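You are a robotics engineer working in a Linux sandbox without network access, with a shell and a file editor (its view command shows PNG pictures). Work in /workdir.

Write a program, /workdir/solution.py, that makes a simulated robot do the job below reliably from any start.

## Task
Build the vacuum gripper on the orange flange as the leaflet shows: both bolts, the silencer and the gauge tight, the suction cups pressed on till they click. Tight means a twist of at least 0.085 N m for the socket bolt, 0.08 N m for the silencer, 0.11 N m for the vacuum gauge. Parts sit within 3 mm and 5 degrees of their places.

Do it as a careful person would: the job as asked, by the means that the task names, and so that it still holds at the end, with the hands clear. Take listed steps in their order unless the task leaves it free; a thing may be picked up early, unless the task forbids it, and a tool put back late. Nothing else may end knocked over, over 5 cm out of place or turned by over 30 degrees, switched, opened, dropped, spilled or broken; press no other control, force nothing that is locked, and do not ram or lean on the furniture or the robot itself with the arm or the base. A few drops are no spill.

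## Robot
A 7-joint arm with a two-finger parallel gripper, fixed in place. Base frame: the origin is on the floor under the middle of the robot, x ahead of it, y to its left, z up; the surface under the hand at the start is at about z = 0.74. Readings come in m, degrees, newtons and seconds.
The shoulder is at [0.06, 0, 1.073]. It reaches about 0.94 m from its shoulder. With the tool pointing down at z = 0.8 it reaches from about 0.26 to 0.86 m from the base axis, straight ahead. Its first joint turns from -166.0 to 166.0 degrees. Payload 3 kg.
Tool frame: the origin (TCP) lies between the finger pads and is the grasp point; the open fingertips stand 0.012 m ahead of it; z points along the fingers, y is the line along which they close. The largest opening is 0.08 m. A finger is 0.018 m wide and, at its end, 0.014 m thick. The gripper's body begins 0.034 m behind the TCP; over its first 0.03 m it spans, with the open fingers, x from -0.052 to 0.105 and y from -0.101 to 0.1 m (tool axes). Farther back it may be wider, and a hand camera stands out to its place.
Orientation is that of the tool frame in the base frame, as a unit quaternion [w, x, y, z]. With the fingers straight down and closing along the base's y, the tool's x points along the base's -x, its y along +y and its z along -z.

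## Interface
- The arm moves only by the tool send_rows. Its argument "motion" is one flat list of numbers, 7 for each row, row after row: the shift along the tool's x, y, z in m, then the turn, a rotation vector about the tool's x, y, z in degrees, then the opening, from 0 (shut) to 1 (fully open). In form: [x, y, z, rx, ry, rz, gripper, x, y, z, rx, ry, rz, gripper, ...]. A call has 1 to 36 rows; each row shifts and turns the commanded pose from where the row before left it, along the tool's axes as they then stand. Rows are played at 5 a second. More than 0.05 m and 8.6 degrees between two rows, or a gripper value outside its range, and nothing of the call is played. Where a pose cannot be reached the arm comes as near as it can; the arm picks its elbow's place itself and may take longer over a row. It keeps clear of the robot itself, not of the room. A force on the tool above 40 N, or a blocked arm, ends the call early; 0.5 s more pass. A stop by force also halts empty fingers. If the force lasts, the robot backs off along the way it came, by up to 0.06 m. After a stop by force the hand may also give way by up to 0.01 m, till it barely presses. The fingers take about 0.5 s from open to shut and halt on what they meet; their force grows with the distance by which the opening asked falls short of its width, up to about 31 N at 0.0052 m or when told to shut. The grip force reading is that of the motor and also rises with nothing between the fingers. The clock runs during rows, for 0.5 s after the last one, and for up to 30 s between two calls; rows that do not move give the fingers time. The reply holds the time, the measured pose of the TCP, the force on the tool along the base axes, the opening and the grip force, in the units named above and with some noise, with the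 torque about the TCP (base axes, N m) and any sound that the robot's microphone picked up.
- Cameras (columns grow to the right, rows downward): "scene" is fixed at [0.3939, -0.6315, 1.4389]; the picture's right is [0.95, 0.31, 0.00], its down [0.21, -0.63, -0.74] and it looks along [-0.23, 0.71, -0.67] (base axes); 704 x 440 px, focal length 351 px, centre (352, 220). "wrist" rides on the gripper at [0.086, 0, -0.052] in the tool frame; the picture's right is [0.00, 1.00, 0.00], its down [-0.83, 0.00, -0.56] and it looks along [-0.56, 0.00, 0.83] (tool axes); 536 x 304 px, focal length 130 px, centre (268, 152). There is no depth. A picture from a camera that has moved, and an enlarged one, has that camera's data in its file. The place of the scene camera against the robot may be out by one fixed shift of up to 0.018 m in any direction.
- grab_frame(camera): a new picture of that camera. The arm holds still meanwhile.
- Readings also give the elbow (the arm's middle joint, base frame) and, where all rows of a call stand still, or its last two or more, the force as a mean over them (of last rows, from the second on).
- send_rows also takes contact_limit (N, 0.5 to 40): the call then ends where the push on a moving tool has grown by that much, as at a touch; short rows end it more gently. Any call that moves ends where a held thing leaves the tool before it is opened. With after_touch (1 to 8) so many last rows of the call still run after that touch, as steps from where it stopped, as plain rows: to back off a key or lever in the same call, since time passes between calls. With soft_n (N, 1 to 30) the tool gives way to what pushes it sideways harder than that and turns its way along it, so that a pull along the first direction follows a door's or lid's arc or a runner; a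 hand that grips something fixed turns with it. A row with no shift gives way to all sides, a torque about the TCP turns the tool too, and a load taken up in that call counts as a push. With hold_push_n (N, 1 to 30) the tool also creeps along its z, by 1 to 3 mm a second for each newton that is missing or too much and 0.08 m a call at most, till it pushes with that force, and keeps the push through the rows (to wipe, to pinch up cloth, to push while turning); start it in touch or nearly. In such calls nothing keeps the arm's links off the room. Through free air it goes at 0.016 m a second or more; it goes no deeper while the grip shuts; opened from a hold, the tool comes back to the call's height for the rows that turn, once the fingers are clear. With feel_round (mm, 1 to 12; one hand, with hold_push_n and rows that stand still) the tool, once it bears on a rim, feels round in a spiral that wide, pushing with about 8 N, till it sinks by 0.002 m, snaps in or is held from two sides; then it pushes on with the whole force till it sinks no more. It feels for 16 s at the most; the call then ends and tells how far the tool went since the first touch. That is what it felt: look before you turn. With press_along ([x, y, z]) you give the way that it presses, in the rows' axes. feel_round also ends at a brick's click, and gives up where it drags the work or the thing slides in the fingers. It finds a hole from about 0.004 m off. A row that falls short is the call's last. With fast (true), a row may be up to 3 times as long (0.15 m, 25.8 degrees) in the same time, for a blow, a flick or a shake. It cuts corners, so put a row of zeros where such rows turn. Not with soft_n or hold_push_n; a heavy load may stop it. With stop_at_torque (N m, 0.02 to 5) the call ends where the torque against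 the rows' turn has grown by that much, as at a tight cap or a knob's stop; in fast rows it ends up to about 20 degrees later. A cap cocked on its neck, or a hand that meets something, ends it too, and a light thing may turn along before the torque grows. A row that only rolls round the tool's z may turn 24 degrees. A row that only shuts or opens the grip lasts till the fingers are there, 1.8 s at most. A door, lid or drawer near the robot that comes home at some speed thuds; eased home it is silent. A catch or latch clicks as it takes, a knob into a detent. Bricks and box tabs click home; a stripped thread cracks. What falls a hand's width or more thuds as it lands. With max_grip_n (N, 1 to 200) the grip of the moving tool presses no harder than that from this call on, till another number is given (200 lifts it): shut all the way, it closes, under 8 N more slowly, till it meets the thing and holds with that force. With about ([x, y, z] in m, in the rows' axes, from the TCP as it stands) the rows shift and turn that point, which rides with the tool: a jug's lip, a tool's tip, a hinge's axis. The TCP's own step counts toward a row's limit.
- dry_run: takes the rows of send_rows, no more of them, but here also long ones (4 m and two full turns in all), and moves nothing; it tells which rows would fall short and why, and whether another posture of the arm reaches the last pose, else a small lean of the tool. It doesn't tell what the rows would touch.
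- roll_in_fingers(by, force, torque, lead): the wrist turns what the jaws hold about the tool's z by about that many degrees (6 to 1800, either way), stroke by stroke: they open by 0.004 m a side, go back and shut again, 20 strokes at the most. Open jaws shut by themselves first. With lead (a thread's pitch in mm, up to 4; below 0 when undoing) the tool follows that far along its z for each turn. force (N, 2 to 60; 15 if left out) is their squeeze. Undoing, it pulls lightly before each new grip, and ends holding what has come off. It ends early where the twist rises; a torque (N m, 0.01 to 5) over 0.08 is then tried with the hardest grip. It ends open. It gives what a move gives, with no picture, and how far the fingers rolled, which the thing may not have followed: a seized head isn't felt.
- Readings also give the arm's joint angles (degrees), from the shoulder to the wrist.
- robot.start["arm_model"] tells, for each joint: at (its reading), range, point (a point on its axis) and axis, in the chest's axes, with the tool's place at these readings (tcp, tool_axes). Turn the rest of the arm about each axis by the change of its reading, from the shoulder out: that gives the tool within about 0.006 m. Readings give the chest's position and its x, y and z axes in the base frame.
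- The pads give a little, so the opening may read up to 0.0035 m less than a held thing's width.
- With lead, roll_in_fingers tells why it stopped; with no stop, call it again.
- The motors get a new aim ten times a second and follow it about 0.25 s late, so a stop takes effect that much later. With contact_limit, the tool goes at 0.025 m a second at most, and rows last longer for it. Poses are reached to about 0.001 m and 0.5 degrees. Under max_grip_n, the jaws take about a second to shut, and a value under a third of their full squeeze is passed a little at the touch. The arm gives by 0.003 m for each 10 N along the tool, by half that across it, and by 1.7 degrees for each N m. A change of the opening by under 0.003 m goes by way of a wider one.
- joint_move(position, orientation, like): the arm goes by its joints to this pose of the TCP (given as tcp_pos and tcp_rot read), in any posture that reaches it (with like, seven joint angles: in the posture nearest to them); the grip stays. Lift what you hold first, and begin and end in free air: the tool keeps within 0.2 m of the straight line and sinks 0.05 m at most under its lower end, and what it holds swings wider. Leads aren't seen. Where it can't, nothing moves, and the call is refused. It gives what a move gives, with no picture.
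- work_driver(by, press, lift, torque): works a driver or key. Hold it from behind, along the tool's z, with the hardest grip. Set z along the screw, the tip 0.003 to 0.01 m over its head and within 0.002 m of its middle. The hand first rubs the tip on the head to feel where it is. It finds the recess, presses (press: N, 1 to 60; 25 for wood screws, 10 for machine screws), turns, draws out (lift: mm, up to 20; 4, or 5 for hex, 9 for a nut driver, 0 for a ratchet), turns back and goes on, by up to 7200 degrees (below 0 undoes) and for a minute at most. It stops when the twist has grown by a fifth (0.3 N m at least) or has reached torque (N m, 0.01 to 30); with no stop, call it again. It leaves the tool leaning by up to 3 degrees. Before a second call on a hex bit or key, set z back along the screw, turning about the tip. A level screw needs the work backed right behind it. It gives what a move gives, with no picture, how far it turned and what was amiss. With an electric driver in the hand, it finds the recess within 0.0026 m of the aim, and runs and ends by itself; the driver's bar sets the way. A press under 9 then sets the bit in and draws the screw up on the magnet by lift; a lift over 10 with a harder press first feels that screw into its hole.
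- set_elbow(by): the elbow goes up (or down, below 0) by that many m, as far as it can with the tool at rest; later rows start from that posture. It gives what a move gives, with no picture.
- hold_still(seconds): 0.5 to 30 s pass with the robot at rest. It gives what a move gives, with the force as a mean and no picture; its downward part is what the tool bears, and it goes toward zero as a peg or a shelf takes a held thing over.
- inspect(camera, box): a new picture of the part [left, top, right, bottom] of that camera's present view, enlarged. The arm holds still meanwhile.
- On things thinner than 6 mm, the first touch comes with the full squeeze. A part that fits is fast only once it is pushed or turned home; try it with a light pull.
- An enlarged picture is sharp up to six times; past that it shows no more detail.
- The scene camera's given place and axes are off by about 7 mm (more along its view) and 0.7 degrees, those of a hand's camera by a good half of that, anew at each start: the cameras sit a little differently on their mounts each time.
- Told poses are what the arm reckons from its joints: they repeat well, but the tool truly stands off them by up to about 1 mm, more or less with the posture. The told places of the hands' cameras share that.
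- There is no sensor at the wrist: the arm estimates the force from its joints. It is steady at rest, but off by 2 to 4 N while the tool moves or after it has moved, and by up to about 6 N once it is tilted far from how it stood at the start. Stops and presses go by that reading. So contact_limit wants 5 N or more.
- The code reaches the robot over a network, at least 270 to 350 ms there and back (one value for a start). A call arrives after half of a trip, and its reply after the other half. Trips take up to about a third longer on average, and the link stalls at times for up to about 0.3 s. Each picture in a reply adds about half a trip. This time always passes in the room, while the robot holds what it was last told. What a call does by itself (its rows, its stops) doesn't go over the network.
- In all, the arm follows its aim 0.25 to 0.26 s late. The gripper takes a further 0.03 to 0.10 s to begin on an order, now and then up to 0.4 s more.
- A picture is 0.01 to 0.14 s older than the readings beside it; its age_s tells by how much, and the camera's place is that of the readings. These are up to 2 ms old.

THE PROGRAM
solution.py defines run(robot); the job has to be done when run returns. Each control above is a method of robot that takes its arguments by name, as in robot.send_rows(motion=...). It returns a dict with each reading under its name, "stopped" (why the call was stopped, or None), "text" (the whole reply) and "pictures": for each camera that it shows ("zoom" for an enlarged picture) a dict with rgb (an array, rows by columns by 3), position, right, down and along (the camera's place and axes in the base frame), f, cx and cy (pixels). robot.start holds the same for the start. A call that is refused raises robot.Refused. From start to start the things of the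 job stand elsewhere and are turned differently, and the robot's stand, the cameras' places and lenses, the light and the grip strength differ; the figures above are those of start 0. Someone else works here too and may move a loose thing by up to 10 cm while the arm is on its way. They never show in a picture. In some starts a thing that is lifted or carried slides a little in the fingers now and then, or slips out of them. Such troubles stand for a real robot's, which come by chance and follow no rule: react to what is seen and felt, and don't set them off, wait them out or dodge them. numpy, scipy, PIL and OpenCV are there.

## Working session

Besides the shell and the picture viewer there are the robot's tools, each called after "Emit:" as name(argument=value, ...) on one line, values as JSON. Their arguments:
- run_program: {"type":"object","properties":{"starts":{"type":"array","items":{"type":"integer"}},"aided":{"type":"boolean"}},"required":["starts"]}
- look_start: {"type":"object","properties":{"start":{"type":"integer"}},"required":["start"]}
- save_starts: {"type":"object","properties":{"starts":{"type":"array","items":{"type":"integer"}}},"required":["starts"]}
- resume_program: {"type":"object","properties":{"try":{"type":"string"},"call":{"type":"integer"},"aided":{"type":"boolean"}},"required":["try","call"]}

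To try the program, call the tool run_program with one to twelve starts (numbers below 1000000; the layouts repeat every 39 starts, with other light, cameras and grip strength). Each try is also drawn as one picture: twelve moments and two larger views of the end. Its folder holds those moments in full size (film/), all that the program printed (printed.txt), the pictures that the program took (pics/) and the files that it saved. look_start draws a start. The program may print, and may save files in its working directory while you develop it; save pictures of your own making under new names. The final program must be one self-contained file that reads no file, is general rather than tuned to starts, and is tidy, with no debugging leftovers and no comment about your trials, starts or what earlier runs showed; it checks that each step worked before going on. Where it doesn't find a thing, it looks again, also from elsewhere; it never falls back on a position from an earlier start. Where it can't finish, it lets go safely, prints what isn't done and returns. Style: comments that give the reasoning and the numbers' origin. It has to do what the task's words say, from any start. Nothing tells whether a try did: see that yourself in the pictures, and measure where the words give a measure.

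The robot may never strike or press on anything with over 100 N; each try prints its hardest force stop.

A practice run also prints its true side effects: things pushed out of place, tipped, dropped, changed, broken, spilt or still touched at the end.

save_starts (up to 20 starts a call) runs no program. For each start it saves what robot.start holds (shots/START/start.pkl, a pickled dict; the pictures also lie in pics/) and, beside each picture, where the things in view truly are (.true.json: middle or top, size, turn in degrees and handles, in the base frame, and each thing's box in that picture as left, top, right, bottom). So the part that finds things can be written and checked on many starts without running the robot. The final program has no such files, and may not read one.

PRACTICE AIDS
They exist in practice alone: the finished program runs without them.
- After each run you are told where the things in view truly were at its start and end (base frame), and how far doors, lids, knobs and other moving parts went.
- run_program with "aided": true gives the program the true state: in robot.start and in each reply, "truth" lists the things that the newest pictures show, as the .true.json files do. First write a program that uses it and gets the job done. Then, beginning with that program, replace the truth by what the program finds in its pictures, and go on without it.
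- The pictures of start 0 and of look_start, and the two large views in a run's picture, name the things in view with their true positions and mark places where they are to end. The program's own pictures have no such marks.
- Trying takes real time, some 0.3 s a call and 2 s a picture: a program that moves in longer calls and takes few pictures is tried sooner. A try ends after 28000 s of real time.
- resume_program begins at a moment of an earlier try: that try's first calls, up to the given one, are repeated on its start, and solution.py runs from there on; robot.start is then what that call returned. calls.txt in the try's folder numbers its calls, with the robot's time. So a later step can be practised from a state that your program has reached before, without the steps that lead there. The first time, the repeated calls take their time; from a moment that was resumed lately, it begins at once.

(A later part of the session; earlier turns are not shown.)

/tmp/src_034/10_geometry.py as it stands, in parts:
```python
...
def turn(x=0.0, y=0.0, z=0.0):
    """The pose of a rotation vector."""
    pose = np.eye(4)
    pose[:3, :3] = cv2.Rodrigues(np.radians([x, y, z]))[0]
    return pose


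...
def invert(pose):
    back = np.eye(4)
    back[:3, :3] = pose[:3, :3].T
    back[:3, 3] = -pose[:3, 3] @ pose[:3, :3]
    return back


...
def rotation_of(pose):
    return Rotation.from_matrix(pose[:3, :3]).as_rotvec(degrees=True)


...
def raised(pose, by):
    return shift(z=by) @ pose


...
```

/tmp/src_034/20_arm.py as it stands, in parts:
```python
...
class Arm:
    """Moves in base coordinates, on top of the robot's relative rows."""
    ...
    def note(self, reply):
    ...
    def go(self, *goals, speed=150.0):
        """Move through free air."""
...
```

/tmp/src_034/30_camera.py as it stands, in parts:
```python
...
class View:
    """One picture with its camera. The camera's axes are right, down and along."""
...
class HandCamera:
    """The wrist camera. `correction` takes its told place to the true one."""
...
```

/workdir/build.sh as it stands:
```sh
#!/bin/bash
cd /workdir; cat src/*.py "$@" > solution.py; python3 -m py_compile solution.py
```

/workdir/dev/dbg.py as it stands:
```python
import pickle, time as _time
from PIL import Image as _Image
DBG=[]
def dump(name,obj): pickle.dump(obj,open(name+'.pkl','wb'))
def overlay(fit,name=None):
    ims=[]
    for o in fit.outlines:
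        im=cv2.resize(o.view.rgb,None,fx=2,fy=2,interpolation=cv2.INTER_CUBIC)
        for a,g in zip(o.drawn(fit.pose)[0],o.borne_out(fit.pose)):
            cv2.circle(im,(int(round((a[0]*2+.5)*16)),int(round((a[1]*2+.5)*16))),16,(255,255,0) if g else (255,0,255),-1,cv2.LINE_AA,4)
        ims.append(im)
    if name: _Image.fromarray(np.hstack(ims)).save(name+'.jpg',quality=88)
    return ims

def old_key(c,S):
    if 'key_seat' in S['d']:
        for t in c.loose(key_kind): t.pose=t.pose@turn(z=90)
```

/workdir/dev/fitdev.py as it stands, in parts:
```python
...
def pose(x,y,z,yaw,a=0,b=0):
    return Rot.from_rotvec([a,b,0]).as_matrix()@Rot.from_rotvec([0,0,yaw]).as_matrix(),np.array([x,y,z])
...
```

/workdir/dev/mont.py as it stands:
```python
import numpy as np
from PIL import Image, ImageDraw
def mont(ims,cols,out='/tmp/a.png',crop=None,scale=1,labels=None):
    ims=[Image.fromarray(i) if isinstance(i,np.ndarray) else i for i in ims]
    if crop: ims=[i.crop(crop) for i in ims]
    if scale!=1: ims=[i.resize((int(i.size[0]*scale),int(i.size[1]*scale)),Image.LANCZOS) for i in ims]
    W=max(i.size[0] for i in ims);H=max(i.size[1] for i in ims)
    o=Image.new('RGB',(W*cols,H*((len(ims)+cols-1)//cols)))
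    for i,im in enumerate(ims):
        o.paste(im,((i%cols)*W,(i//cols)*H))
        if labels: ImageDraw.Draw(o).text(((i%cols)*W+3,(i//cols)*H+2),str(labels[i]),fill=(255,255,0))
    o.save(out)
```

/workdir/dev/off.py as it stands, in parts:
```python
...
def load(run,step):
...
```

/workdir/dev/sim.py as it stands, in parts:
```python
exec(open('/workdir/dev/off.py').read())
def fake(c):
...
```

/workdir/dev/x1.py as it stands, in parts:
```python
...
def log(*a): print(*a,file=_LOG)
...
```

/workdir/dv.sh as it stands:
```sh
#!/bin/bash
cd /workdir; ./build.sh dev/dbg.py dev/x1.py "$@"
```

```bash
cd /workdir; sed -n '150,420p' runs/035_start60/log.txt | grep -v "^     [a-z][a-z ]* \[" | cut -c1-230 | head -210
```

```text
 o68 bring PLATE 0.91 [-0.24 -0.13  0.02  0.    0.    0.01]
 o69 check_grip BOLT 0.84 [ 0.09 -0.33  0.57 -0.18  0.93  0.  ]
 o70 bring PLATE 0.90 [ 0.02  0.01  0.09  0.    0.   -0.  ]
  home_in [-0.36  0.24  0.19] 7.4s
 o71 check_grip BOLT 0.85 [ 0.1  -0.31  0.57 -0.16  0.88  0.  ]
  t=371.1 send_rows {'contact_limit': 8} STOP:stopped in row 12: the force on the tool changed by as much 
     tcp_pos: [0.6846, -0.0059, 0.8268]; wrist_force: [-0.5, -1.9, 0.0]; moment: [0.11, -0.01, 0.12]; width: 0.0086; grasp_force: 37.8
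> let_go  t=371 call=228
 o72 height_over PLATE 0.88 [ 0.07  0.26 -0.09  0.    0.   -0.03]
 o73 height_over BOLT 0.88 [-0.    0.03  0.68 -0.04 -0.01  0.  ]
 o74 height_over BOLT 0.88 [ 0.02  0.02 -0.4  -0.02  0.03  0.  ]
  height socket bolt -15.72 want -15.0
==== 5 putting in bolt 2 t=375 call=232 [ -7.  26.   6. 111.  -3.  42. -69.]
> pick socket bolt t=375 call=232 [ 817. -237.  756.] tilt 0 yaw 513 lean 0 depth 8
 o75 fit_resting BOLT 0.96 [-0.19  0.5   0.08  0.    0.    0.  ]
 o76 fit_resting BOLT 0.96 [-0.22  0.18  0.1   0.    0.    0.  ]
 o77 fit_resting BOLT 0.97 [-0.22  0.19  0.47  0.    0.    0.  ]
  home_in [-0.26  0.13 -0.01] 9.7s
 o78 fit_resting BOLT 0.96 [ 0.21 -0.14 -0.4   0.    0.    0.  ]
 o79 check_grip BOLT 0.81 [ 0.02 -0.27  0.06 -0.14  0.13  0.  ]
 o80 check_grip BOLT 0.80 [-0.03 -0.12 -0.17 -0.02 -0.04  0.  ]
> bring gripper plate t=397 call=248
 o81 check_grip BOLT 0.86 [ 0.03 -0.3   0.05 -0.19  0.21  0.  ]
 o82 bring PLATE 0.92 [-0.04 -0.48  0.1   0.    0.    0.01]
 o83 check_grip BOLT 0.87 [ 0.04 -0.3   0.06 -0.17  0.2   0.  ]
 o84 bring PLATE 0.89 [-0.07  0.11  0.11  0.    0.   -0.01]
  home_in [ 0.39 -0.09 -0.13] 7.4s
 o85 check_grip BOLT 0.87 [ 0.03 -0.31  0.05 -0.16  0.14  0.  ]
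  t=414.5 send_rows {'contact_limit': 8} STOP:stopped in row 12: the force on the tool changed by as much 
     tcp_pos: [0.6842, 0.0372, 0.8266]; wrist_force: [1.1, 0.1, -2.2]; moment: [0.03, 0.19, 0.09]; width: 0.0085; grasp_force: 38.0
> let_go  t=414 call=261
 o86 height_over PLATE 0.89 [ 0.44  0.3   0.16  0.    0.   -0.16]
 o87 height_over BOLT 0.91 [ 0.06 -0.18  0.18  0.26  0.09  0.  ]
 o88 height_over BOLT 0.91 [ 0.06 -0.18  0.2   0.26  0.1   0.  ]
  height socket bolt -15.42 want -15.0
==== 6 tightening bolt 1 t=418 call=265 [ 22.  28. -19. 110.  12.  44.  66.]
> pick hex key t=418 call=265 [ 747. -229.  794.] tilt 0 yaw 185 lean 0 depth 0
 o89 fit_resting KEY 0.93 [-0.68  0.49 -0.3  -0.02  0.88 -0.31]
 o90 fit_resting KEY 0.91 [-0.71 -0.12 -0.3   0.07  0.9  -0.31]
 o91 fit_resting KEY 0.91 [-0.03 -0.06 -0.15  0.02 -0.31  0.05]
 o92 fit_resting KEY 0.93 [ 0.2   0.14 -0.16  0.19 -0.06  0.08]
  home_in [-0.03 -0.2   0.31] 2.7s
 o93 fit_resting KEY 0.92 [ 0.57  0.02 -0.31 -0.02 -0.28 -0.06]
 o94 check_grip KEY 0.95 [-0.13 -0.18  0.13 -0.45 -0.37 -0.03]
 o95 check_grip KEY 0.95 [-0.12 -0.18  0.07 -0.44 -0.34 -0.07]
> bring gripper plate t=432 call=276
 o96 check_grip KEY 0.95 [-0.11 -0.24  0.01 -0.46 -0.39  0.13]
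 o97 bring PLATE 0.87 [ 0.95  0.5  -0.11  0.    0.   -0.15]
 o98 check_grip KEY 0.99 [-0.09 -0.22  0.   -0.45 -0.31  0.12]
 o99 bring PLATE 0.87 [-0.11 -0.01 -0.13  0.    0.   -0.03]
  home_in [ 0.03 -0.3   0.27] 2.7s
 o100 check_grip KEY 0.99 [-0.11 -0.2  -0.   -0.41 -0.3   0.17]
  t=497.4 work_driver {'by': 3600, 'press': 10, 'lift': 5, 'torque': 0.25} 
     tcp_pos: [0.6848, -0.0023, 0.9097]; wrist_force: [0.1, 1.1, -0.4]; moment: [-0.13, -0.11, -0.01]; width: 0.0175; grasp_force: 38.4; turned: 634.0
 o101 check_grip KEY 0.96 [-0.07 -0.27  0.1  -0.02 -0.06  0.29]
  home_in [ 0.33 -0.26  0.06] 1.3s
  t=564.9 work_driver {'by': 3600, 'press': 10, 'lift': 5, 'torque': 0.25} STOP:the bit has found no recess
     tcp_pos: [0.6831, -0.0027, 0.9066]; wrist_force: [-1.5, -0.8, 0.9]; mean force: [-0.06, -0.34, 2.94]; moment: [-0.05, -0.31, 0.09]; width: 0.0175; grasp_force: 38.6; turned: 0.0; stopped: the bit has found no recess
 o102 check_grip KEY 0.94 [-0.03 -0.29 -0.01 -0.03 -0.44  0.21]
  home_in [-0.19 -0.68 -0.53] 3.7s
  t=629.3 work_driver {'by': 3600, 'press': 10, 'lift': 5, 'torque': 0.25} STOP:the twist has grown
     tcp_pos: [0.6853, -0.0029, 0.901]; wrist_force: [0.3, -1.0, 0.1]; moment: [-0.11, -0.18, 0.02]; width: 0.0175; grasp_force: 37.7; turned: 342.0; stopped: the twist has grown
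 o103 check_grip KEY 0.96 [-0.03 -0.26  0.23  0.   -0.27  0.08]
  home_in [-0.35  0.28 -0.46] 3.5s
  t=654.0 work_driver {'by': 3600, 'press': 10, 'lift': 5, 'torque': 0.25} STOP:the twist has grown
     tcp_pos: [0.6852, -0.003, 0.9011]; wrist_force: [0.0, -1.2, -1.5]; moment: [0.13, -0.11, -0.04]; width: 0.0175; grasp_force: 38.2; turned: 5.0; stopped: the twist has grown
 o104 check_grip KEY 0.98 [ 0.01 -0.25  0.1   0.06 -0.38  0.07]
  home_in [0.23 0.19 0.46] 3.7s
  t=671.0 work_driver {'by': 3600, 'press': 10, 'lift': 5, 'torque': 0.25} STOP:the twist has grown
     tcp_pos: [0.685, -0.0027, 0.901]; wrist_force: [-0.8, -1.3, 0.0]; moment: [0.18, -0.19, 0.12]; width: 0.0175; grasp_force: 38.2; turned: 0.0; stopped: the twist has grown
==== 7 tightening bolt 2 t=674 call=313 [ -16.   23.   17.  110.  -10.   48. -118.]
 o105 check_grip KEY 0.99 [-0.01 -0.26  0.1   0.06 -0.57 -0.01]
> bring gripper plate t=674 call=314
 o106 check_grip KEY 0.98 [-0.05 -0.28  0.23  0.05 -0.47  0.32]
 o107 bring PLATE 0.83 [-0.04 -0.08 -0.04  0.    0.    0.05]
 o108 check_grip KEY 0.98 [-0.04 -0.25  0.24  0.03 -0.36  0.28]
 o109 bring PLATE 0.85 [0.03 0.12 0.1  0.   0.   0.03]
  home_in [ 0.09 -0.02  0.25] 7.4s
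 o110 check_grip KEY 0.98 [-0.03 -0.26  0.23  0.06 -0.34  0.34]
  t=746.5 work_driver {'by': 3600, 'press': 10, 'lift': 5, 'torque': 0.25} 
     tcp_pos: [0.6859, 0.0345, 0.9092]; wrist_force: [-0.6, 0.3, 1.4]; moment: [-0.02, -0.23, -0.08]; width: 0.0175; grasp_force: 38.6; turned: 442.0
 o111 check_grip KEY 0.95 [-0.03 -0.26  0.27  0.01 -0.21  0.23]
  home_in [-0.22 -0.15  0.32] 3.6s
  t=806.5 work_driver {'by': 3600, 'press': 10, 'lift': 5, 'torque': 0.25} 
     tcp_pos: [0.6855, 0.0351, 0.9074]; wrist_force: [-1.9, -0.4, -0.8]; moment: [0.03, -0.31, -0.02]; width: 0.0175; grasp_force: 37.9; turned: 784.0
 o112 check_grip KEY 0.97 [ 0.07 -0.26  0.31 -0.02 -0.34  0.21]
  home_in [0.05 0.14 0.79] 1.2s
  t=830.2 work_driver {'by': 3600, 'press': 10, 'lift': 5, 'torque': 0.25} STOP:the twist has grown
     tcp_pos: [0.6853, 0.0341, 0.9011]; wrist_force: [0.5, -0.3, 0.3]; moment: [0.19, -0.01, 0.02]; width: 0.0175; grasp_force: 37.7; turned: 95.0; stopped: the twist has grown
 o113 check_grip KEY 0.97 [ 0.09 -0.25  0.26 -0.03 -0.35  0.3 ]
  home_in [-0.02 -0.22  0.04] 3.7s
  t=846.7 work_driver {'by': 3600, 'press': 10, 'lift': 5, 'torque': 0.25} STOP:the twist has grown
     tcp_pos: [0.6871, 0.0345, 0.9009]; wrist_force: [-0.1, -2.0, 1.6]; moment: [0.01, -0.15, -0.02]; width: 0.0175; grasp_force: 38.1; turned: 4.0; stopped: the twist has grown
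==== 8 putting the key back t=849 call=348 [  4.  23.  -0. 108.  -0.  50.  -7.]
> bring drilled block t=849 call=348
 o114 check_grip KEY 0.96 [ 0.04 -0.2   0.36  0.08 -0.31  0.07]
 o115 bring BLOCK 1.00 [-0.18  0.11 -0.22  0.    0.   -0.01]
 o116 check_grip KEY 0.94 [ 0.07 -0.27  0.36  0.03 -0.26  0.27]
 o117 bring BLOCK 1.00 [-0.03  0.1   0.06  0.    0.   -0.01]
  home_in [ 0.26 -0.14  0.06] 5.1s
 o118 check_grip KEY 0.98 [ 0.05 -0.3   0.38 -0.   -0.35  0.36]
  t=864.2 send_rows {'contact_limit': 7} STOP:stopped in row 10: the force on the tool changed by as much 
     tcp_pos: [0.7482, -0.229, 0.833]; wrist_force: [-0.2, -0.5, 2.5]; moment: [-0.05, -0.15, 0.09]; width: 0.0175; grasp_force: 37.3
> let_go  t=864 call=359
==== 9 the ejector cartridge t=868 call=361 [-14.  43.  -6.  82.   4.  56. -25.]
> pick ejector cartridge t=868 call=361 [849.  90. 758.] tilt 0 yaw -134 lean 0 depth 6
 o119 fit_resting CARTRIDGE 0.98 [-0.01 -0.13  0.07  0.    0.    0.  ]
 o120 fit_resting CARTRIDGE 0.98 [-0.03 -0.15  0.07  0.    0.    0.  ]
 o121 fit_resting CARTRIDGE 0.95 [-0.02  0.05 -0.04  0.    0.    0.  ]
  home_in [-0.24  0.52 -0.47] 2.6s
 o122 fit_resting CARTRIDGE 0.94 [-0.13 -0.22  0.35  0.    0.    0.  ]
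 o123 check_grip CARTRIDGE 0.91 [-0.   -0.25  0.01 -0.05 -0.25  0.  ]
> bring gripper plate t=880 call=371
 o124 check_grip CARTRIDGE 0.93 [ 0.01 -0.2   0.02  0.04 -0.34  0.  ]
 o125 bring PLATE 0.87 [ 0.09 -0.08 -0.04  0.    0.   -0.03]
 o126 check_grip CARTRIDGE 0.95 [ 0.02 -0.23  0.    0.09 -0.3   0.  ]
 o127 bring PLATE 0.86 [-0.14  0.19  0.06  0.    0.   -0.04]
  home_in [ 0.19  0.04 -0.33] 10.0s
 o128 check_grip CARTRIDGE 0.96 [ 0.02 -0.25  0.01  0.04 -0.13  0.  ]
  t=899.1 send_rows {'contact_limit': 14} STOP:stopped in row 5: the force on the tool changed by as much a
     tcp_pos: [0.6868, 0.0156, 0.8653]; wrist_force: [1.2, -1.2, 2.0]; moment: [0.04, 0.16, 0.07]; width: 0.0108; grasp_force: 37.6
> bring gripper plate t=901 call=387
 o129 check_grip CARTRIDGE 0.96 [ 0.01 -0.25  0.01  0.01 -0.27  0.  ]
 o130 bring PLATE 0.85 [0.09 0.07 0.01 0.   0.   0.08]
 o131 check_grip CARTRIDGE 0.95 [ 0.02 -0.25  0.    0.05 -0.25  0.  ]
 o132 bring PLATE 0.84 [-0.18 -0.07  0.01  0.    0.   -0.03]
  home_in [ 0.34 -0.14 -0.55] 7.4s
 o133 check_grip CARTRIDGE 0.96 [ 0.02 -0.25  0.02  0.03 -0.14  0.  ]
  t=915.1 send_rows {'contact_limit': 14} STOP:stopped in row 5: the force on the tool changed by as much a
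     tcp_pos: [0.6871, 0.0156, 0.8655]; wrist_force: [-2.5, -1.4, 1.5]; moment: [0.12, -0.18, 0.14]; width: 0.0108; grasp_force: 38.1
  t=919.2 send_rows {'hold_push_n': 14, 'feel_round': 3, 'press_along': [-0.010042733119517724, -0.006866501254591584, 0.9999259945976056]} STOP:stopped in row 5: it sank and bears again, or is held from t
     tcp_pos: [0.6858, 0.0156, 0.8466]; wrist_force: [-0.4, -1.1, -0.2]; mean force: [-3.57, -1.48, 6.34]; moment: [0.02, -0.05, 0.25]; width: 0.0108; grasp_force: 37.9; the tool went since the first touch: [-0.0013, -0.0001, -0.0
> bring gripper plate t=921 call=402
 o134 check_grip CARTRIDGE 0.96 [ 0.01 -0.21  0.    0.02 -0.21  0.  ]
 o135 bring PLATE 0.86 [ 0.03 -0.05 -0.12  0.    0.   -0.  ]
 o136 check_grip CARTRIDGE 0.95 [ 0.02 -0.24  0.    0.06 -0.23  0.  ]
 o137 bring PLATE 0.86 [-0.02  0.06 -0.01  0.    0.   -0.02]
  home_in [-0.19 -0.28 -0.12] 2.7s
 o138 check_grip CARTRIDGE 0.92 [ 0.02 -0.24  0.02  0.04 -0.05  0.  ]
  t=930.4 send_rows {'contact_limit': 14} STOP:stopped in row 5: the force on the tool changed by as much a
     tcp_pos: [0.6864, 0.0155, 0.865]; wrist_force: [0.1, -1.8, 2.3]; moment: [0.19, 0.01, 0.08]; width: 0.0108; grasp_force: 38.0
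  t=934.3 send_rows {'hold_push_n': 14, 'feel_round': 3, 'press_along': [-0.009063130147348311, -0.00421680366282358, 0.9999500378712936]} STOP:stopped in row 5: it sank and bears again, or is held from t
     tcp_pos: [0.6855, 0.0154, 0.8467]; wrist_force: [0.6, -0.4, 0.7]; mean force: [-1.24, -2.19, 7.46]; moment: [0.16, 0.11, -0.02]; width: 0.0108; grasp_force: 38.3; the tool went since the first touch: [-0.0008, -0.0001, -0.018
!! TROUBLE the ejector cartridge does not go in ['attempt', 'fit_cartridge', 'mount', 'insert']
> recover  t=936 call=413
 o139 check_grip CARTRIDGE 0.93 [ 0.01 -0.21 -0.01  0.03 -0.16  0.  ]
> survey t=940
> bring gripper plate t=957 call=436
 o141 check_grip CARTRIDGE 0.96 [ 0.   -0.23  0.01  0.03 -0.12  0.  ]
 o142 bring PLATE 0.86 [ 0.   -0.05 -0.17  0.    0.    0.01]
 o143 check_grip CARTRIDGE 0.99 [ 0.02 -0.23 -0.01  0.06 -0.14  0.  ]
 o144 bring PLATE 0.87 [ 0.03  0.04  0.11  0.    0.   -0.  ]
  home_in [-0.05  0.01  0.46] 2.7s
 o145 check_grip CARTRIDGE 0.95 [ 0.02 -0.24  0.    0.05 -0.03  0.  ]
  t=979.5 send_rows {'contact_limit': 14} STOP:stopped in row 6: the force on the tool changed by as much a
     tcp_pos: [0.6863, 0.0157, 0.8647]; wrist_force: [-2.2, -1.1, 1.7]; moment: [0.13, -0.27, 0.06]; width: 0.0108; grasp_force: 37.9
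> bring gripper plate t=981 call=446
 o146 check_grip CARTRIDGE 0.97 [ 0.01 -0.24  0.01  0.   -0.05  0.  ]
 o147 bring PLATE 0.85 [-0.02 -0.22 -0.08  0.    0.   -0.  ]
 o148 check_grip CARTRIDGE 0.97 [ 0.02 -0.25 -0.    0.03 -0.14  0.  ]
 o149 bring PLATE 0.85 [-0.05  0.07  0.19  0.    0.    0.  ]
  home_in [-0.22 -0.03 -0.37] 9.6s
 o150 check_grip CARTRIDGE 0.97 [ 0.02 -0.25  0.01 -0.02  0.03  0.  ]
  t=997.7 send_rows {'contact_limit': 14} STOP:stopped in row 5: the force on the tool changed by as much a
     tcp_pos: [0.6866, 0.0153, 0.8651]; wrist_force: [-1.3, -0.4, -0.3]; moment: [0.01, -0.04, 0.0]; width: 0.0108; grasp_force: 38.0
  t=1001.3 send_rows {'hold_push_n': 14, 'feel_round': 3, 'press_along': [-0.002928623546932942, -0.003378412146291244, 0.9999900046977924]} STOP:stopped in row 5: it sank and bears again, or is held from t
     tcp_pos: [0.6856, 0.0155, 0.8469]; wrist_force: [-1.2, -2.0, -2.8]; mean force: [-2.71, -1.26, 5.6]; moment: [0.12, -0.28, 0.04]; width: 0.0108; grasp_force: 38.0; the tool went since the first touch: [-0.0008, 0.0, -0.0182]
> bring gripper plate t=1003 call=463
 o151 check_grip CARTRIDGE 0.96 [ 0.   -0.25  0.    0.   -0.04  0.  ]
 o152 bring PLATE 0.86 [ 0.14  0.05 -0.1   0.    0.   -0.03]
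 o153 check_grip CARTRIDGE 0.97 [ 0.02 -0.25 -0.01  0.02 -0.11  0.  ]
 o154 bring PLATE 0.86 [-0.11 -0.03 -0.06  0.    0.    0.  ]
  home_in [-0.26 -0.25 -0.41] 10.1s
 o155 check_grip CARTRIDGE 0.99 [ 0.02 -0.25  0.   -0.01  0.11  0.  ]
  t=1020.0 send_rows {'contact_limit': 14} STOP:stopped in row 6: the force on the tool changed by as much a
     tcp_pos: [0.6862, 0.0155, 0.8648]; wrist_force: [-0.7, -2.8, 1.7]; moment: [0.32, -0.06, 0.09]; width: 0.0106; grasp_force: 37.9
  t=1023.8 send_rows {'hold_push_n': 14, 'feel_round': 3, 'press_along': [-0.0018471341403621822, -0.0007684718417108103, 0.9999979987712454]} STOP:stopped in row 5: it sank and bears again, or is held from t
     tcp_pos: [0.6859, 0.0157, 0.8467]; wrist_force: [0.7, -2.7, -0.8]; mean force: [-1.29, -3.95, 6.02]; moment: [0.26, 0.01, 0.2]; width: 0.011; grasp_force: 38.4; the tool went since the first touch: [-0.0004, 0.0, -0.0182]
!! TROUBLE the ejector cartridge does not go in ['attempt', 'fit_cartridge', 'mount', 'insert']
> recover  t=1025 call=480
 o156 check_grip CARTRIDGE 0.95 [ 0.   -0.28 -0.02 -0.16 -0.05  0.  ]
> survey t=1029
> bring gripper plate t=1080 call=533
 o158 check_grip CARTRIDGE 0.96 [ 0.   -0.25  0.   -0.06 -0.09  0.  ]
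 o159 bring PLATE 0.85 [0.15 0.05 0.02 0.   0.   0.04]
 o160 check_grip CARTRIDGE 0.96 [ 0.02 -0.25 -0.01 -0.02 -0.09  0.  ]
 o161 bring PLATE 0.83 [-0.19 -0.07  0.04  0.    0.   -0.04]
  home_in [-0.05  0.08  0.12] 9.7s
 o162 check_grip CARTRIDGE 0.94 [ 0.02 -0.27 -0.   -0.05  0.04  0.  ]
  t=1121.9 send_rows {'contact_limit': 14} STOP:stopped in row 5: the force on the tool changed by as much a
     tcp_pos: [0.6863, 0.0157, 0.8651]; wrist_force: [0.3, -1.8, 2.5]; moment: [0.16, -0.03, -0.01]; width: 0.011; grasp_force: 38.1
> bring gripper plate t=1124 call=549
 o163 check_grip CARTRIDGE 0.95 [ 0.   -0.28 -0.01 -0.14 -0.04  0.  ]
 o164 bring PLATE 0.84 [ 0.03  0.07 -0.08  0.    0.    0.04]
 o165 check_grip CARTRIDGE 0.97 [ 0.02 -0.28 -0.02 -0.09 -0.04  0.  ]
 o166 bring PLATE 0.84 [ 0.02  0.    0.14  0.    0.   -0.01]
  home_in [-0.11 -0.34  0.87] 5.2s
 o167 check_grip CARTRIDGE 0.95 [ 0.02 -0.27 -0.01 -0.04  0.05  0.  ]
  t=1135.7 send_rows {'contact_limit': 14} STOP:stopped in row 6: the force on the tool changed by as much a
     tcp_pos: [0.6866, 0.0156, 0.8652]; wrist_force: [-0.4, -2.0, 0.6]; moment: [0.11, -0.12, 0.17]; width: 0.011; grasp_force: 37.4
  t=1139.3 send_rows {'hold_push_n': 14, 'feel_round': 3, 'press_along': [-0.0035112113679219336, 0.0027709559798130366, 0.9999899965488094]} STOP:stopped in row 5: it sank and bears again, or is held from t
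     tcp_pos: [0.6857, 0.0154, 0.8464]; wrist_force: [-1.9, -1.5, 0.9]; mean force: [-3.09, -1.52, 6.6]; moment: [0.11, -0.29, 0.19]; width: 0.011; grasp_force: 37.7; the tool went since the first touch: [-0.0007, -0.0001, -0.0185
> bring gripper plate t=1141 call=562
 o168 check_grip CARTRIDGE 0.97 [-0.01 -0.26 -0.08 -0.23  0.11  0.  ]
 o169 bring PLATE 0.85 [-0.11 -0.17 -0.11  0.    0.   -0.01]
 o170 check_grip CARTRIDGE 0.97 [ 0.01 -0.27 -0.1  -0.16  0.12  0.  ]
 o171 bring PLATE 0.84 [0.03 0.09 0.05 0.   0.   0.01]
  home_in [ 0.34  0.   -0.2 ] 2.6s
 o172 check_grip CARTRIDGE 0.95 [ 0.02 -0.28 -0.09 -0.2   0.27  0.  ]
  t=1150.5 send_rows {'contact_limit': 14} STOP:stopped in row 5: the force on the tool changed by as much a
```

```bash
cd /workdir; cat > /tmp/q.py <<'EOF'
exec(open('/workdir/dev/off.py').read())
import re,os
for d in sorted(glob.glob('/workdir/runs/03[345]_*')):
    out=[os.path.basename(d)]
    try:
        S=pickle.load(open(d+'/state03.pkl','rb'))
    except Exception as e: continue
    corr=S['corr']; out.append('corr %s %s'%(corr[:3,3].round(1),rotation_of(corr).round(1)))
    out.append('fl z %.1f'%S['things'][0][1][2,3])
    try:
        S=pickle.load(open(d+'/state09.pkl','rb')); out.append('pl z %.1f'%S['things'][S['plate']][1][2,3])
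    except Exception as e: pass
    L=open(d+'/log.txt').read()
    for a,b in (('==== 2 ','==== 3 '),('==== 3 ','==== 4 '),('==== 9 ','==== 10 ')):
        if a in L:
            seg=L[L.index(a):L.index(b) if b in L else None]
            zs=re.findall(r"'(?:contact_limit': 1[24]|hold_push_n).*\n\s*tcp_pos: \[[^,]*, [^,]*, ([^\]]*)\]",seg)
            out.append('/'.join('%.1f'%(1000*float(z)) for z in zs[:5]))
    print(*out)
EOF
python3 /tmp/q.py
```

```text
033_start0 corr [2.  2.1 1.6] [ 0.3  0.4 -0.4] fl z 790.3 pl z 804.3 804.8 838.3/830.1 847.7
033_start18 corr [ 2.3  0.7 -3.9] [-0.  -0.3  0.3] fl z 790.1 pl z 804.0 805.3 829.5 847.4
033_start2 corr [2.  2.  3.4] [-0.2 -0.2  0.3] fl z 790.1 pl z 804.0 804.5 834.6 846.3
033_start20 corr [ 0.3  1.9 -0.8] [ 0.1  0.4 -0.2] fl z 790.0 pl z 803.9 804.0 839.3/831.3 846.2
033_start25 corr [-1.3 -3.7 -2.8] [-0.1  0.3 -0.3] fl z 789.9 pl z 804.0 805.6 832.1 846.4
033_start32 corr [-4.3 -2.8  3.3] [ 0.2  0.1 -0.3] fl z 790.2 pl z 804.0 804.7 832.9 847.3
033_start33 corr [-2.5  0.8  3.9] [ 0.1 -0.6 -0.1] fl z 789.7 pl z 804.2 805.1 830.6 847.1
033_start34 corr [6.2 0.6 6.5] [ 0.1  0.1 -0.3] fl z 790.1 pl z 804.7 804.4 830.5 846.6
033_start36 corr [ 2.8 -0.3  6.8] [0.3 0.2 0.4] fl z 790.5 pl z 804.1 804.4 829.8 847.2
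033_start37 corr [-1.7 -0.5 -5.7] [ 0.1 -0.4 -0.6] fl z 790.5 pl z 804.4 805.0 832.6 846.8
033_start38 corr [ 1.4  1.6 -0. ] [0.3 0.4 0.1] fl z 789.8 pl z 804.1 805.2 835.2 847.7
034_start35 corr [-2.9  2.6  4. ] [-0.  -0.2  0.2] fl z 790.1 804.5 838.2/829.7
034_start40 corr [ 0.7  0.4 -7.8] [ 0.1  0.1 -0.2] fl z 790.1 pl z 804.2 805.1 830.6 847.2
034_start43 corr [ 2.3 -1.8 -3.6] [-0.2 -0.3 -0.3] fl z 789.9 pl z 803.8 804.8 831.0 846.7
034_start45 corr [-3.   2.8 -6. ] [ 0.1  0.2 -0. ] fl z 790.2 pl z 804.2 805.3 830.7 846.7
034_start46 corr [ 0.3 -1.3  2.9] [-0.   0.1 -0.2] fl z 790.4 pl z 804.3 805.2 831.9 848.1
034_start47 corr [0.9 2.4 3.8] [ 0.2 -0.3  0.2] fl z 790.4 pl z 804.5 805.7 839.8/831.5 847.1
034_start49 corr [-2.4 -0.5  0.5] [-0.2  0.2 -0.1] fl z 790.5 pl z 804.3 805.9 830.6 846.4
034_start50 corr [-0.7  2.  -2.6] [ 0.5 -0.2  0.1] fl z 790.2 pl z 804.0 805.2 831.1 847.4
034_start51 corr [ 2.  -1.3  1.6] [-0.2  0.3 -0.4] fl z 790.2 pl z 804.2 804.7 830.7 846.5
034_start52 corr [0.1 3.5 3.2] [ 0.1 -0.1 -0.6] fl z 790.2 pl z 804.1 805.0 830.0 847.3
034_start54 corr [-0.5  0.3 -0.1] [-0.4  0.2  0.2] fl z 789.9 pl z 804.4 805.7 835.1 847.4
034_start64 corr [-2.5 -0.   2.3] [-0.   0.2 -0.1] fl z 790.1 pl z 804.1 804.5 831.1 846.6
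035_start35 corr [-2.9  2.6  4.1] [-0.  -0.2  0.2] fl z 790.3 826.0/804.8 830.1
035_start55 corr [1.6 0.6 9. ] [ 0.1  0.3 -0.2] fl z 790.1 pl z 804.4 827.7/805.4 839.5/831.8 846.9
035_start56 corr [ 1.9  0.6 -1.8] [ 0.2 -0.1 -0.1] fl z 790.2 pl z 804.1 805.0 830.5 847.6
035_start57 corr [ 4.  -3.9  3.6] [-0.2  0.1 -0.1] fl z 789.9 804.6 830.8
035_start58 corr [ 2.7 -0.5  0.3] [ 0.  -0.4  0.2] fl z 790.2 pl z 804.2 804.9 831.4 847.7
035_start59 corr [-4.6  1.1  0.3] [ 0.3  0.2 -0. ] fl z 789.7 pl z 803.8 804.9 830.4 846.8
035_start60 corr [  2.2   0.1 -11.7] [0.1 0.2 0.1] fl z 790.1 pl z 804.2 804.7/804.8/805.0/804.7/804.7 837.6/837.7/829.2 865.3/865.5/846.6/865.0/846.7
035_start61 corr [ 0.4 -0.1  0.3] [ 0.3 -0.2  0.1] fl z 790.4 pl z 804.0 804.6 830.0 846.8
035_start66 corr [-1.4 -1.   4. ] [0.2 0.3 0.2] fl z 790.3 805.3 830.4
035_start68 corr [-1.6  2.9 -0.8] [-0.2  0.   0.2] fl z 789.9 804.9 829.3
035_start74 corr [ 1.5  2.2 -9.6] [-0.1  0.2  0.1] fl z 790.1 804.1 829.8
035_start82 corr [-2.  -1.7  6.6] [-0.3 -0.2  0.2] fl z 789.7 805.0 830.5
```

```bash
cd /workdir; ls runs/035_start60 | head -20; ls runs/035_start60/pics | head; cat runs/035_start60/pics/000_wrist.json; sed -n 1,12p runs/035_start60/calls.txt | cut -c1-200; cat blob.sh; cat > /tmp/q.py <<'EOF'
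exec(open('/workdir/dev/off.py').read())
for n in (2,3,4,6,7,8,9):
    S=pickle.load(open('/workdir/runs/035_start60/state%02d.pkl'%n,'rb'))
    print(n,[(t[0][-5:],t[1][:3,3].round(1).tolist()) for t in S['things'] if t[2] or 'cart' in t[0] or 'disc' in t[0]], None if S['d']['grip'] is None else S['d']['grip'][:3,3].round(1))
EOF
python3 /tmp/q.py
```

```text
calls.txt
film
film.png
log.txt
o001_survey.jpg
o002_fit_resting.jpg
o003_fit_resting.jpg
o004_fit_resting.jpg
o005_fit_resting.jpg
o006_fit_resting.jpg
o007_fit_resting.jpg
o008_check_grip.jpg
o009_check_grip.jpg
o010_bring.jpg
o011_check_grip.jpg
o012_bring.jpg
o013_check_grip.jpg
o014_check_grip.jpg
o015_bring.jpg
o016_check_grip.jpg
000_scene.json
000_scene.png
000_wrist.json
000_wrist.png
001_wrist.json
001_wrist.png
003_zoom.json
003_zoom.png
006_zoom.json
006_zoom.png
{"position": [0.3692, 0.1705, 1.1588], "right": [-0.0011, 1.0, -0.002], "down": [0.8271, 0.002, 0.5622], "along": [0.5622, -0.001, -0.8271], "f": 130.1, "cx": 268.0, "cy": 152.0, "age_s": 0.091}1 0.2 s grab_frame
2 2.7 s send_rows
3 3.0 s inspect
4 6.6 s send_rows
5 6.9 s inspect
6 10.3 s send_rows
7 10.6 s inspect
8 12.0 s send_rows
9 12.3 s inspect
10 15.8 s send_rows
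11 16.1 s inspect
12 17.6 s send_rows
#!/bin/bash
# blob.sh RUN STEP : make dev/blob.py, print call number
python3 - "$@" <<'P'
import sys,glob,zlib,base64,pickle
d=(glob.glob(f'/workdir/runs/{sys.argv[1]}')+glob.glob(f'/workdir/runs/{sys.argv[1]}*'))[0]; b=open(f'{d}/state{int(sys.argv[2]):02d}.pkl','rb').read()
open('/workdir/dev/blob.py','w').write("BLOB='%s'\n"%base64.b64encode(zlib.compress(b)).decode()); print(d,'call',pickle.loads(b)['calls'])
P
2 [('lange', [685.3, 14.7, 790.0]), ('aflet', [897.6, 45.4, 740.0]), (' disc', [565.7, 120.1, 740.1]), ('ridge', [849.1, 89.6, 740.3])] None
3 [('lange', [685.6, 14.9, 790.1]), ('aflet', [897.6, 45.4, 740.0]), ('ridge', [849.3, 89.8, 740.0]), (' disc', [685.6, 14.9, 790.1])] [ 0.5 -0.2 13. ]
4 [('lange', [685.1, 14.6, 790.2]), ('aflet', [897.6, 45.4, 740.0]), ('plate', [685.1, 14.6, 804.2]), ('ridge', [849.3, 89.8, 740.0]), (' disc', [685.6, 14.9, 790.1])] [ 0.4 -0.3 23.6]
6 [('lange', [685.1, 14.6, 790.2]), ('aflet', [897.6, 45.4, 740.0]), ('plate', [685.2, 15.4, 804.4]), ('ridge', [849.3, 89.8, 740.0]), (' bolt', [685.5, -3.7, 789.2]), (' bolt', [685.2, 34.4, 789.4]), (' disc', [685.6, 14.9, 790.1])] [-2.4 -0.  36. ]
7 [('lange', [685.1, 14.6, 790.2]), ('aflet', [897.6, 45.4, 740.0]), ('plate', [685.7, 14.5, 804.2]), ('ridge', [849.3, 89.8, 740.0]), (' bolt', [685.5, -3.7, 789.2]), (' bolt', [685.2, 34.4, 789.4]), (' disc', [685.6, 14.9, 790.1])] [ 0.   0.  86.5]
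8 [('lange', [685.1, 14.6, 790.2]), ('aflet', [897.6, 45.4, 740.0]), ('plate', [685.7, 14.5, 804.2]), ('ridge', [849.3, 89.8, 740.0]), (' bolt', [685.5, -3.7, 789.2]), (' bolt', [685.2, 34.4, 789.4]), (' disc', [685.6, 14.9, 790.1])] [ 0.1  0.1 86.6]
9 [('lange', [685.1, 14.6, 790.2]), ('aflet', [897.6, 45.4, 740.0]), ('plate', [685.7, 14.5, 804.2]), ('ridge', [849.3, 89.8, 740.0]), (' bolt', [685.5, -3.7, 789.2]), (' bolt', [685.2, 34.4, 789.4]), (' disc', [685.6, 14.9, 790.1])] [ 0.3  0.  86.7]
```

Emit:
save_starts(starts=[60,74,55,82,68,100,101,102,103,104,105,106])

```text
shots/60: start.pkl, pics/000_scene.true.json, pics/000_wrist.true.json
shots/74: start.pkl, pics/000_scene.true.json, pics/000_wrist.true.json
shots/55: start.pkl, pics/000_scene.true.json, pics/000_wrist.true.json
shots/82: start.pkl, pics/000_scene.true.json, pics/000_wrist.true.json
shots/68: start.pkl, pics/000_scene.true.json, pics/000_wrist.true.json
shots/100: start.pkl, pics/000_scene.true.json, pics/000_wrist.true.json
shots/101: start.pkl, pics/000_scene.true.json, pics/000_wrist.true.json
shots/102: start.pkl, pics/000_scene.true.json, pics/000_wrist.true.json
shots/103: start.pkl, pics/000_scene.true.json, pics/000_wrist.true.json
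shots/104: start.pkl, pics/000_scene.true.json, pics/000_wrist.true.json
shots/105: start.pkl, pics/000_scene.true.json, pics/000_wrist.true.json
shots/106: start.pkl, pics/000_scene.true.json, pics/000_wrist.true.json
```

```bash
cd /workdir; cat > /tmp/q.py <<'EOF'
exec(open('/workdir/dev/off.py').read())
import os
for n in sorted(map(int,os.listdir('/workdir/shots'))):
    st=pickle.load(open(f'/workdir/shots/{n}/start.pkl','rb'))
    class R: start=st
    a=Arm(R); v=View(st['pictures']['wrist']); m=invert(a.pose)@v.told
    d=invert(HandCamera.MOUNT)@m
    print(n,m[:3,3].round(1),rotation_of(d).round(2),v.focal,v.rgb.shape, st['pictures']['wrist']['cx'], st['width'])
EOF
python3 /tmp/q.py
```

```text
0 [ 86.1  -0.1 -52.2] [-0.06  0.07  0.06] 130.1 (304, 536, 3) 268.0 0.0801
1 [ 86.3   0.5 -52. ] [-0.06 -0.04 -0.07] 130.1 (304, 536, 3) 268.0 0.08
2 [ 86.5  -0.4 -52.2] [-0.   -0.07 -0.05] 130.1 (304, 536, 3) 268.0 0.0799
3 [ 86.3   0.3 -51.9] [-0.14  0.01  0.07] 130.1 (304, 536, 3) 268.0 0.0801
4 [ 86.2   0.3 -51.8] [-0.08 -0.14 -0.01] 130.1 (304, 536, 3) 268.0 0.0801
5 [ 86.    0.3 -52.3] [-0.06 -0.04 -0.02] 130.1 (304, 536, 3) 268.0 0.08
6 [ 86.2   0.  -52. ] [ 0.04 -0.03  0.02] 130.1 (304, 536, 3) 268.0 0.08
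7 [ 86.4   0.  -52.1] [-0.08 -0.02 -0.  ] 130.1 (304, 536, 3) 268.0 0.0799
8 [ 86.4  -0.  -52.2] [-0.02  0.11 -0.03] 130.1 (304, 536, 3) 268.0 0.0799
9 [ 86.3  -0.1 -52.2] [ 0.1  -0.03  0.08] 130.1 (304, 536, 3) 268.0 0.08
10 [ 88.4   0.1 -50.7] [-0.05  0.02  0.09] 130.1 (304, 536, 3) 268.0 0.0801
11 [ 86.4   0.1 -51.8] [-0.06 -0.04  0.05] 130.1 (304, 536, 3) 268.0 0.0799
12 [ 86.4   0.4 -51.9] [-0.1  -0.08  0.12] 130.1 (304, 536, 3) 268.0 0.08
13 [ 86.2   0.1 -52.2] [-0.08  0.    0.02] 130.1 (304, 536, 3) 268.0 0.0799
14 [ 86.1   0.1 -51.9] [-0.07 -0.05 -0.07] 130.1 (304, 536, 3) 268.0 0.0801
15 [ 86.3  -0.  -52.4] [-0.06  0.05  0.03] 130.1 (304, 536, 3) 268.0 0.0801
16 [ 86.4   0.  -51.7] [-0.04  0.02 -0.02] 130.1 (304, 536, 3) 268.0 0.0801
17 [ 86.3   0.  -51.6] [-0.17  0.06 -0.13] 130.1 (304, 536, 3) 268.0 0.0799
18 [ 86.6  -0.  -51.8] [-0.12  0.13 -0.05] 130.1 (304, 536, 3) 268.0 0.0801
19 [ 86.3   0.2 -52. ] [-0.09  0.03  0.03] 130.1 (304, 536, 3) 268.0 0.0801
20 [ 86.4   0.1 -51.9] [ 0.03 -0.02 -0.06] 130.1 (304, 536, 3) 268.0 0.08
21 [ 86.6  -0.2 -52. ] [-0.05 -0.03 -0.13] 130.1 (304, 536, 3) 268.0 0.0801
22 [ 86.2   0.2 -52.2] [-0.02 -0.04  0.02] 130.1 (304, 536, 3) 268.0 0.0799
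23 [ 86.3   0.  -52. ] [-0.06  0.02 -0.01] 130.1 (304, 536, 3) 268.0 0.0799
24 [ 86.5  -0.2 -51.9] [-0.07 -0.11 -0.06] 130.1 (304, 536, 3) 268.0 0.0799
25 [ 86.3  -0.3 -51.8] [-0.03 -0.    0.01] 130.1 (304, 536, 3) 268.0 0.08
26 [ 86.6  -0.3 -51.7] [-0.08  0.03 -0.03] 130.1 (304, 536, 3) 268.0 0.08
27 [ 86.6  -0.3 -52.1] [-0.06 -0.07 -0.1 ] 130.1 (304, 536, 3) 268.0 0.08
28 [ 86.4   0.3 -52.2] [0.01 0.02 0.  ] 130.1 (304, 536, 3) 268.0 0.0801
29 [ 86.3  -0.2 -52.1] [ 0.    0.02 -0.04] 130.1 (304, 536, 3) 268.0 0.0801
30 [ 86.3   0.  -51.9] [-0.06  0.1   0.04] 130.1 (304, 536, 3) 268.0 0.08
31 [ 86.3   0.3 -52.1] [-0.05 -0.03  0.03] 130.1 (304, 536, 3) 268.0 0.08
32 [ 86.4   0.6 -52.2] [-0.06 -0.03  0.07] 130.1 (304, 536, 3) 268.0 0.0799
33 [ 86.6  -0.  -51.7] [-0.11  0.01  0.01] 130.1 (304, 536, 3) 268.0 0.08
34 [ 86.3  -0.2 -51.9] [-0.03 -0.06  0.05] 130.1 (304, 536, 3) 268.0 0.08
35 [ 86.3   0.3 -52.2] [-0.09 -0.01 -0.05] 130.1 (304, 536, 3) 268.0 0.08
36 [ 86.6  -0.1 -51.8] [ 0.04  0.03 -0.08] 130.1 (304, 536, 3) 268.0 0.0799
37 [ 86.5   0.2 -51.8] [-0.03 -0.03 -0.03] 130.1 (304, 536, 3) 268.0 0.0799
38 [ 86.8   0.1 -52.2] [-0.04 -0.01  0.08] 130.1 (304, 536, 3) 268.0 0.0799
55 [ 86.    0.  -51.8] [-0.03  0.06 -0.04] 130.1 (304, 536, 3) 268.0 0.0799
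60 [ 85.1   0.3 -50.6] [-0.03 -0.06 -0.12] 130.1 (304, 536, 3) 268.0 0.0799
68 [ 86.8   0.4 -51.8] [-0.03 -0.01 -0.02] 130.1 (304, 536, 3) 268.0 0.08
74 [ 86.3  -0.  -52. ] [-0.05 -0.09 -0.  ] 130.1 (304, 536, 3) 268.0 0.08
82 [ 86.4  -0.3 -51.9] [-0.06  0.01  0.05] 130.1 (304, 536, 3) 268.0 0.0801
100 [ 86.2   0.3 -52.1] [0.05 0.03 0.02] 130.1 (304, 536, 3) 268.0 0.08
101 [ 86.4  -0.2 -52. ] [-0.04  0.09  0.01] 130.1 (304, 536, 3) 268.0 0.08
102 [ 86.7  -0.  -52. ] [-0.02 -0.02  0.02] 130.1 (304, 536, 3) 268.0 0.0799
103 [ 86.7   0.1 -52. ] [-0.05 -0.05  0.  ] 130.1 (304, 536, 3) 268.0 0.08
104 [ 86.4   0.3 -52.1] [-0.07 -0.    0.02] 130.1 (304, 536, 3) 268.0 0.08
105 [ 86.1   0.1 -52.1] [-0.03 -0.04  0.01] 130.1 (304, 536, 3) 268.0 0.08
106 [ 86.4  -0.1 -51.8] [-0.1   0.04 -0.11] 130.1 (304, 536, 3) 268.0 0.0801
```

```bash
cd /workdir; cat > dev/e_m.py <<'EOF'
def experiment(c):
    r=c.arm.robot; arm=c.arm
    def show(tag,rep):
        print(tag,sorted(k for k in rep if k!='text')[:20],list(rep.get('pictures',{})))
    def m(rep,key):
        arm.note(rep); mm=invert(arm.pose)@View(rep['pictures'][key]).told
        return mm[:3,3].round(2),rotation_of(invert(HandCamera.MOUNT)@mm).round(2)
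    g=r.grab_frame(camera='wrist'); show('grab',g)
    i=r.inspect(camera='wrist',box=[0,0,200,114]); show('insp',i)
    for k in range(5):
        arm.go(raised(arm.aim,5)@turn(z=10)); 
        if k==0: show('rows',arm.reply)
        if 'wrist' in arm.reply.get('pictures',{}): print('rows',*m(arm.reply,'wrist'))
        p=arm.pose.copy()
        for _ in range(2):
            i=r.inspect(camera='wrist',box=[0,0,200,114])
            if 'tcp_pos' in i: print('insp',*m(i,'zoom'))
            else: mm=invert(p)@View(i['pictures']['zoom']).told; print('insp0',mm[:3,3].round(2),rotation_of(invert(HandCamera.MOUNT)@mm).round(2))
EOF
./dv.sh dev/e_m.py
```

```text
(no output)
```

Emit:
run_program(starts=[60])

```text
start 60: the program ran to its end; ended at 12 s after 17 calls; force stops 0; side effects: none; picture: runs/037_start60/film.png
truly, at the start (base frame, m): adapter disc middle [0.566, 0.121, 0.747], turned -128.0 degrees; gripper plate middle [0.731, 0.291, 0.764], turned -64.0 degrees; silencer middle [0.592, -0.008, 0.753], turned 116.0 degrees; vacuum gauge middle [0.551, 0.294, 0.753], turned 113.0 degrees; suction cup middle [0.666, 0.143, 0.753], turned -43.0 degrees; suction cup middle [0.563, -0.175, 0.753], turned -125.0 degrees; suction cup middle [0.514, -0.011, 0.753], turned 94.0 degrees; suction cup middle [0.557, -0.261, 0.753], turned -6.0 degrees
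truly, at the end (base frame, m): adapter disc middle [0.566, 0.121, 0.747], turned -128.0 degrees; gripper plate middle [0.731, 0.291, 0.764], turned -64.0 degrees; silencer middle [0.592, -0.008, 0.753], turned 116.0 degrees; vacuum gauge middle [0.551, 0.294, 0.753], turned 113.0 degrees; suction cup middle [0.666, 0.143, 0.753], turned -43.0 degrees; suction cup middle [0.563, -0.175, 0.753], turned -125.0 degrees; suction cup middle [0.514, -0.011, 0.753], turned 94.0 degrees; suction cup middle [0.557, -0.261, 0.753], turned -6.0 degrees
grab ['pictures', 'stopped', 'taken'] ['wrist']
insp ['2.67 times; it has an f, cx and cy of its own', 'pictures', 'stopped'] ['zoom']
rows ['chest axes', 'chest position', 'elbow', 'grasp_force', 'joint angles', "joints allow a turn about the tool's z of", 'moment', 'pictures', 'stopped', 't', 'tcp_pos', 'tcp_rot', 'width', 'wrist_force'] []
insp0 [ 85.07  -0.22 -50.29] [-0.04 -0.07 -0.27]
insp0 [ 85.07  -0.22 -50.19] [-0.03 -0.06 -0.29]
insp0 [ 84.73   0.12 -50.5 ] [-0.06  0.03 -0.24]
insp0 [ 84.69   0.03 -50.4 ] [-0.05  0.04 -0.27]
insp0 [ 85.16  -0.28 -50.7 ] [-0.09  0.01 -0.21]
insp0 [ 85.16  -0.28 -50.8 ] [-0.1   0.03 -0.23]
insp0 [ 85.18  -0.05 -50.3 ] [-0.11  0.03 -0.22]
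insp0 [ 85.18  -0.05 -50.2 ] [-0.11  0.04 -0.25]
insp0 [ 85.35   0.11 -49.55] [-0.09 -0.1  -0.01]
insp0 [ 85.35   0.11 -49.85] [-0.09 -0.07 -0.03]
```

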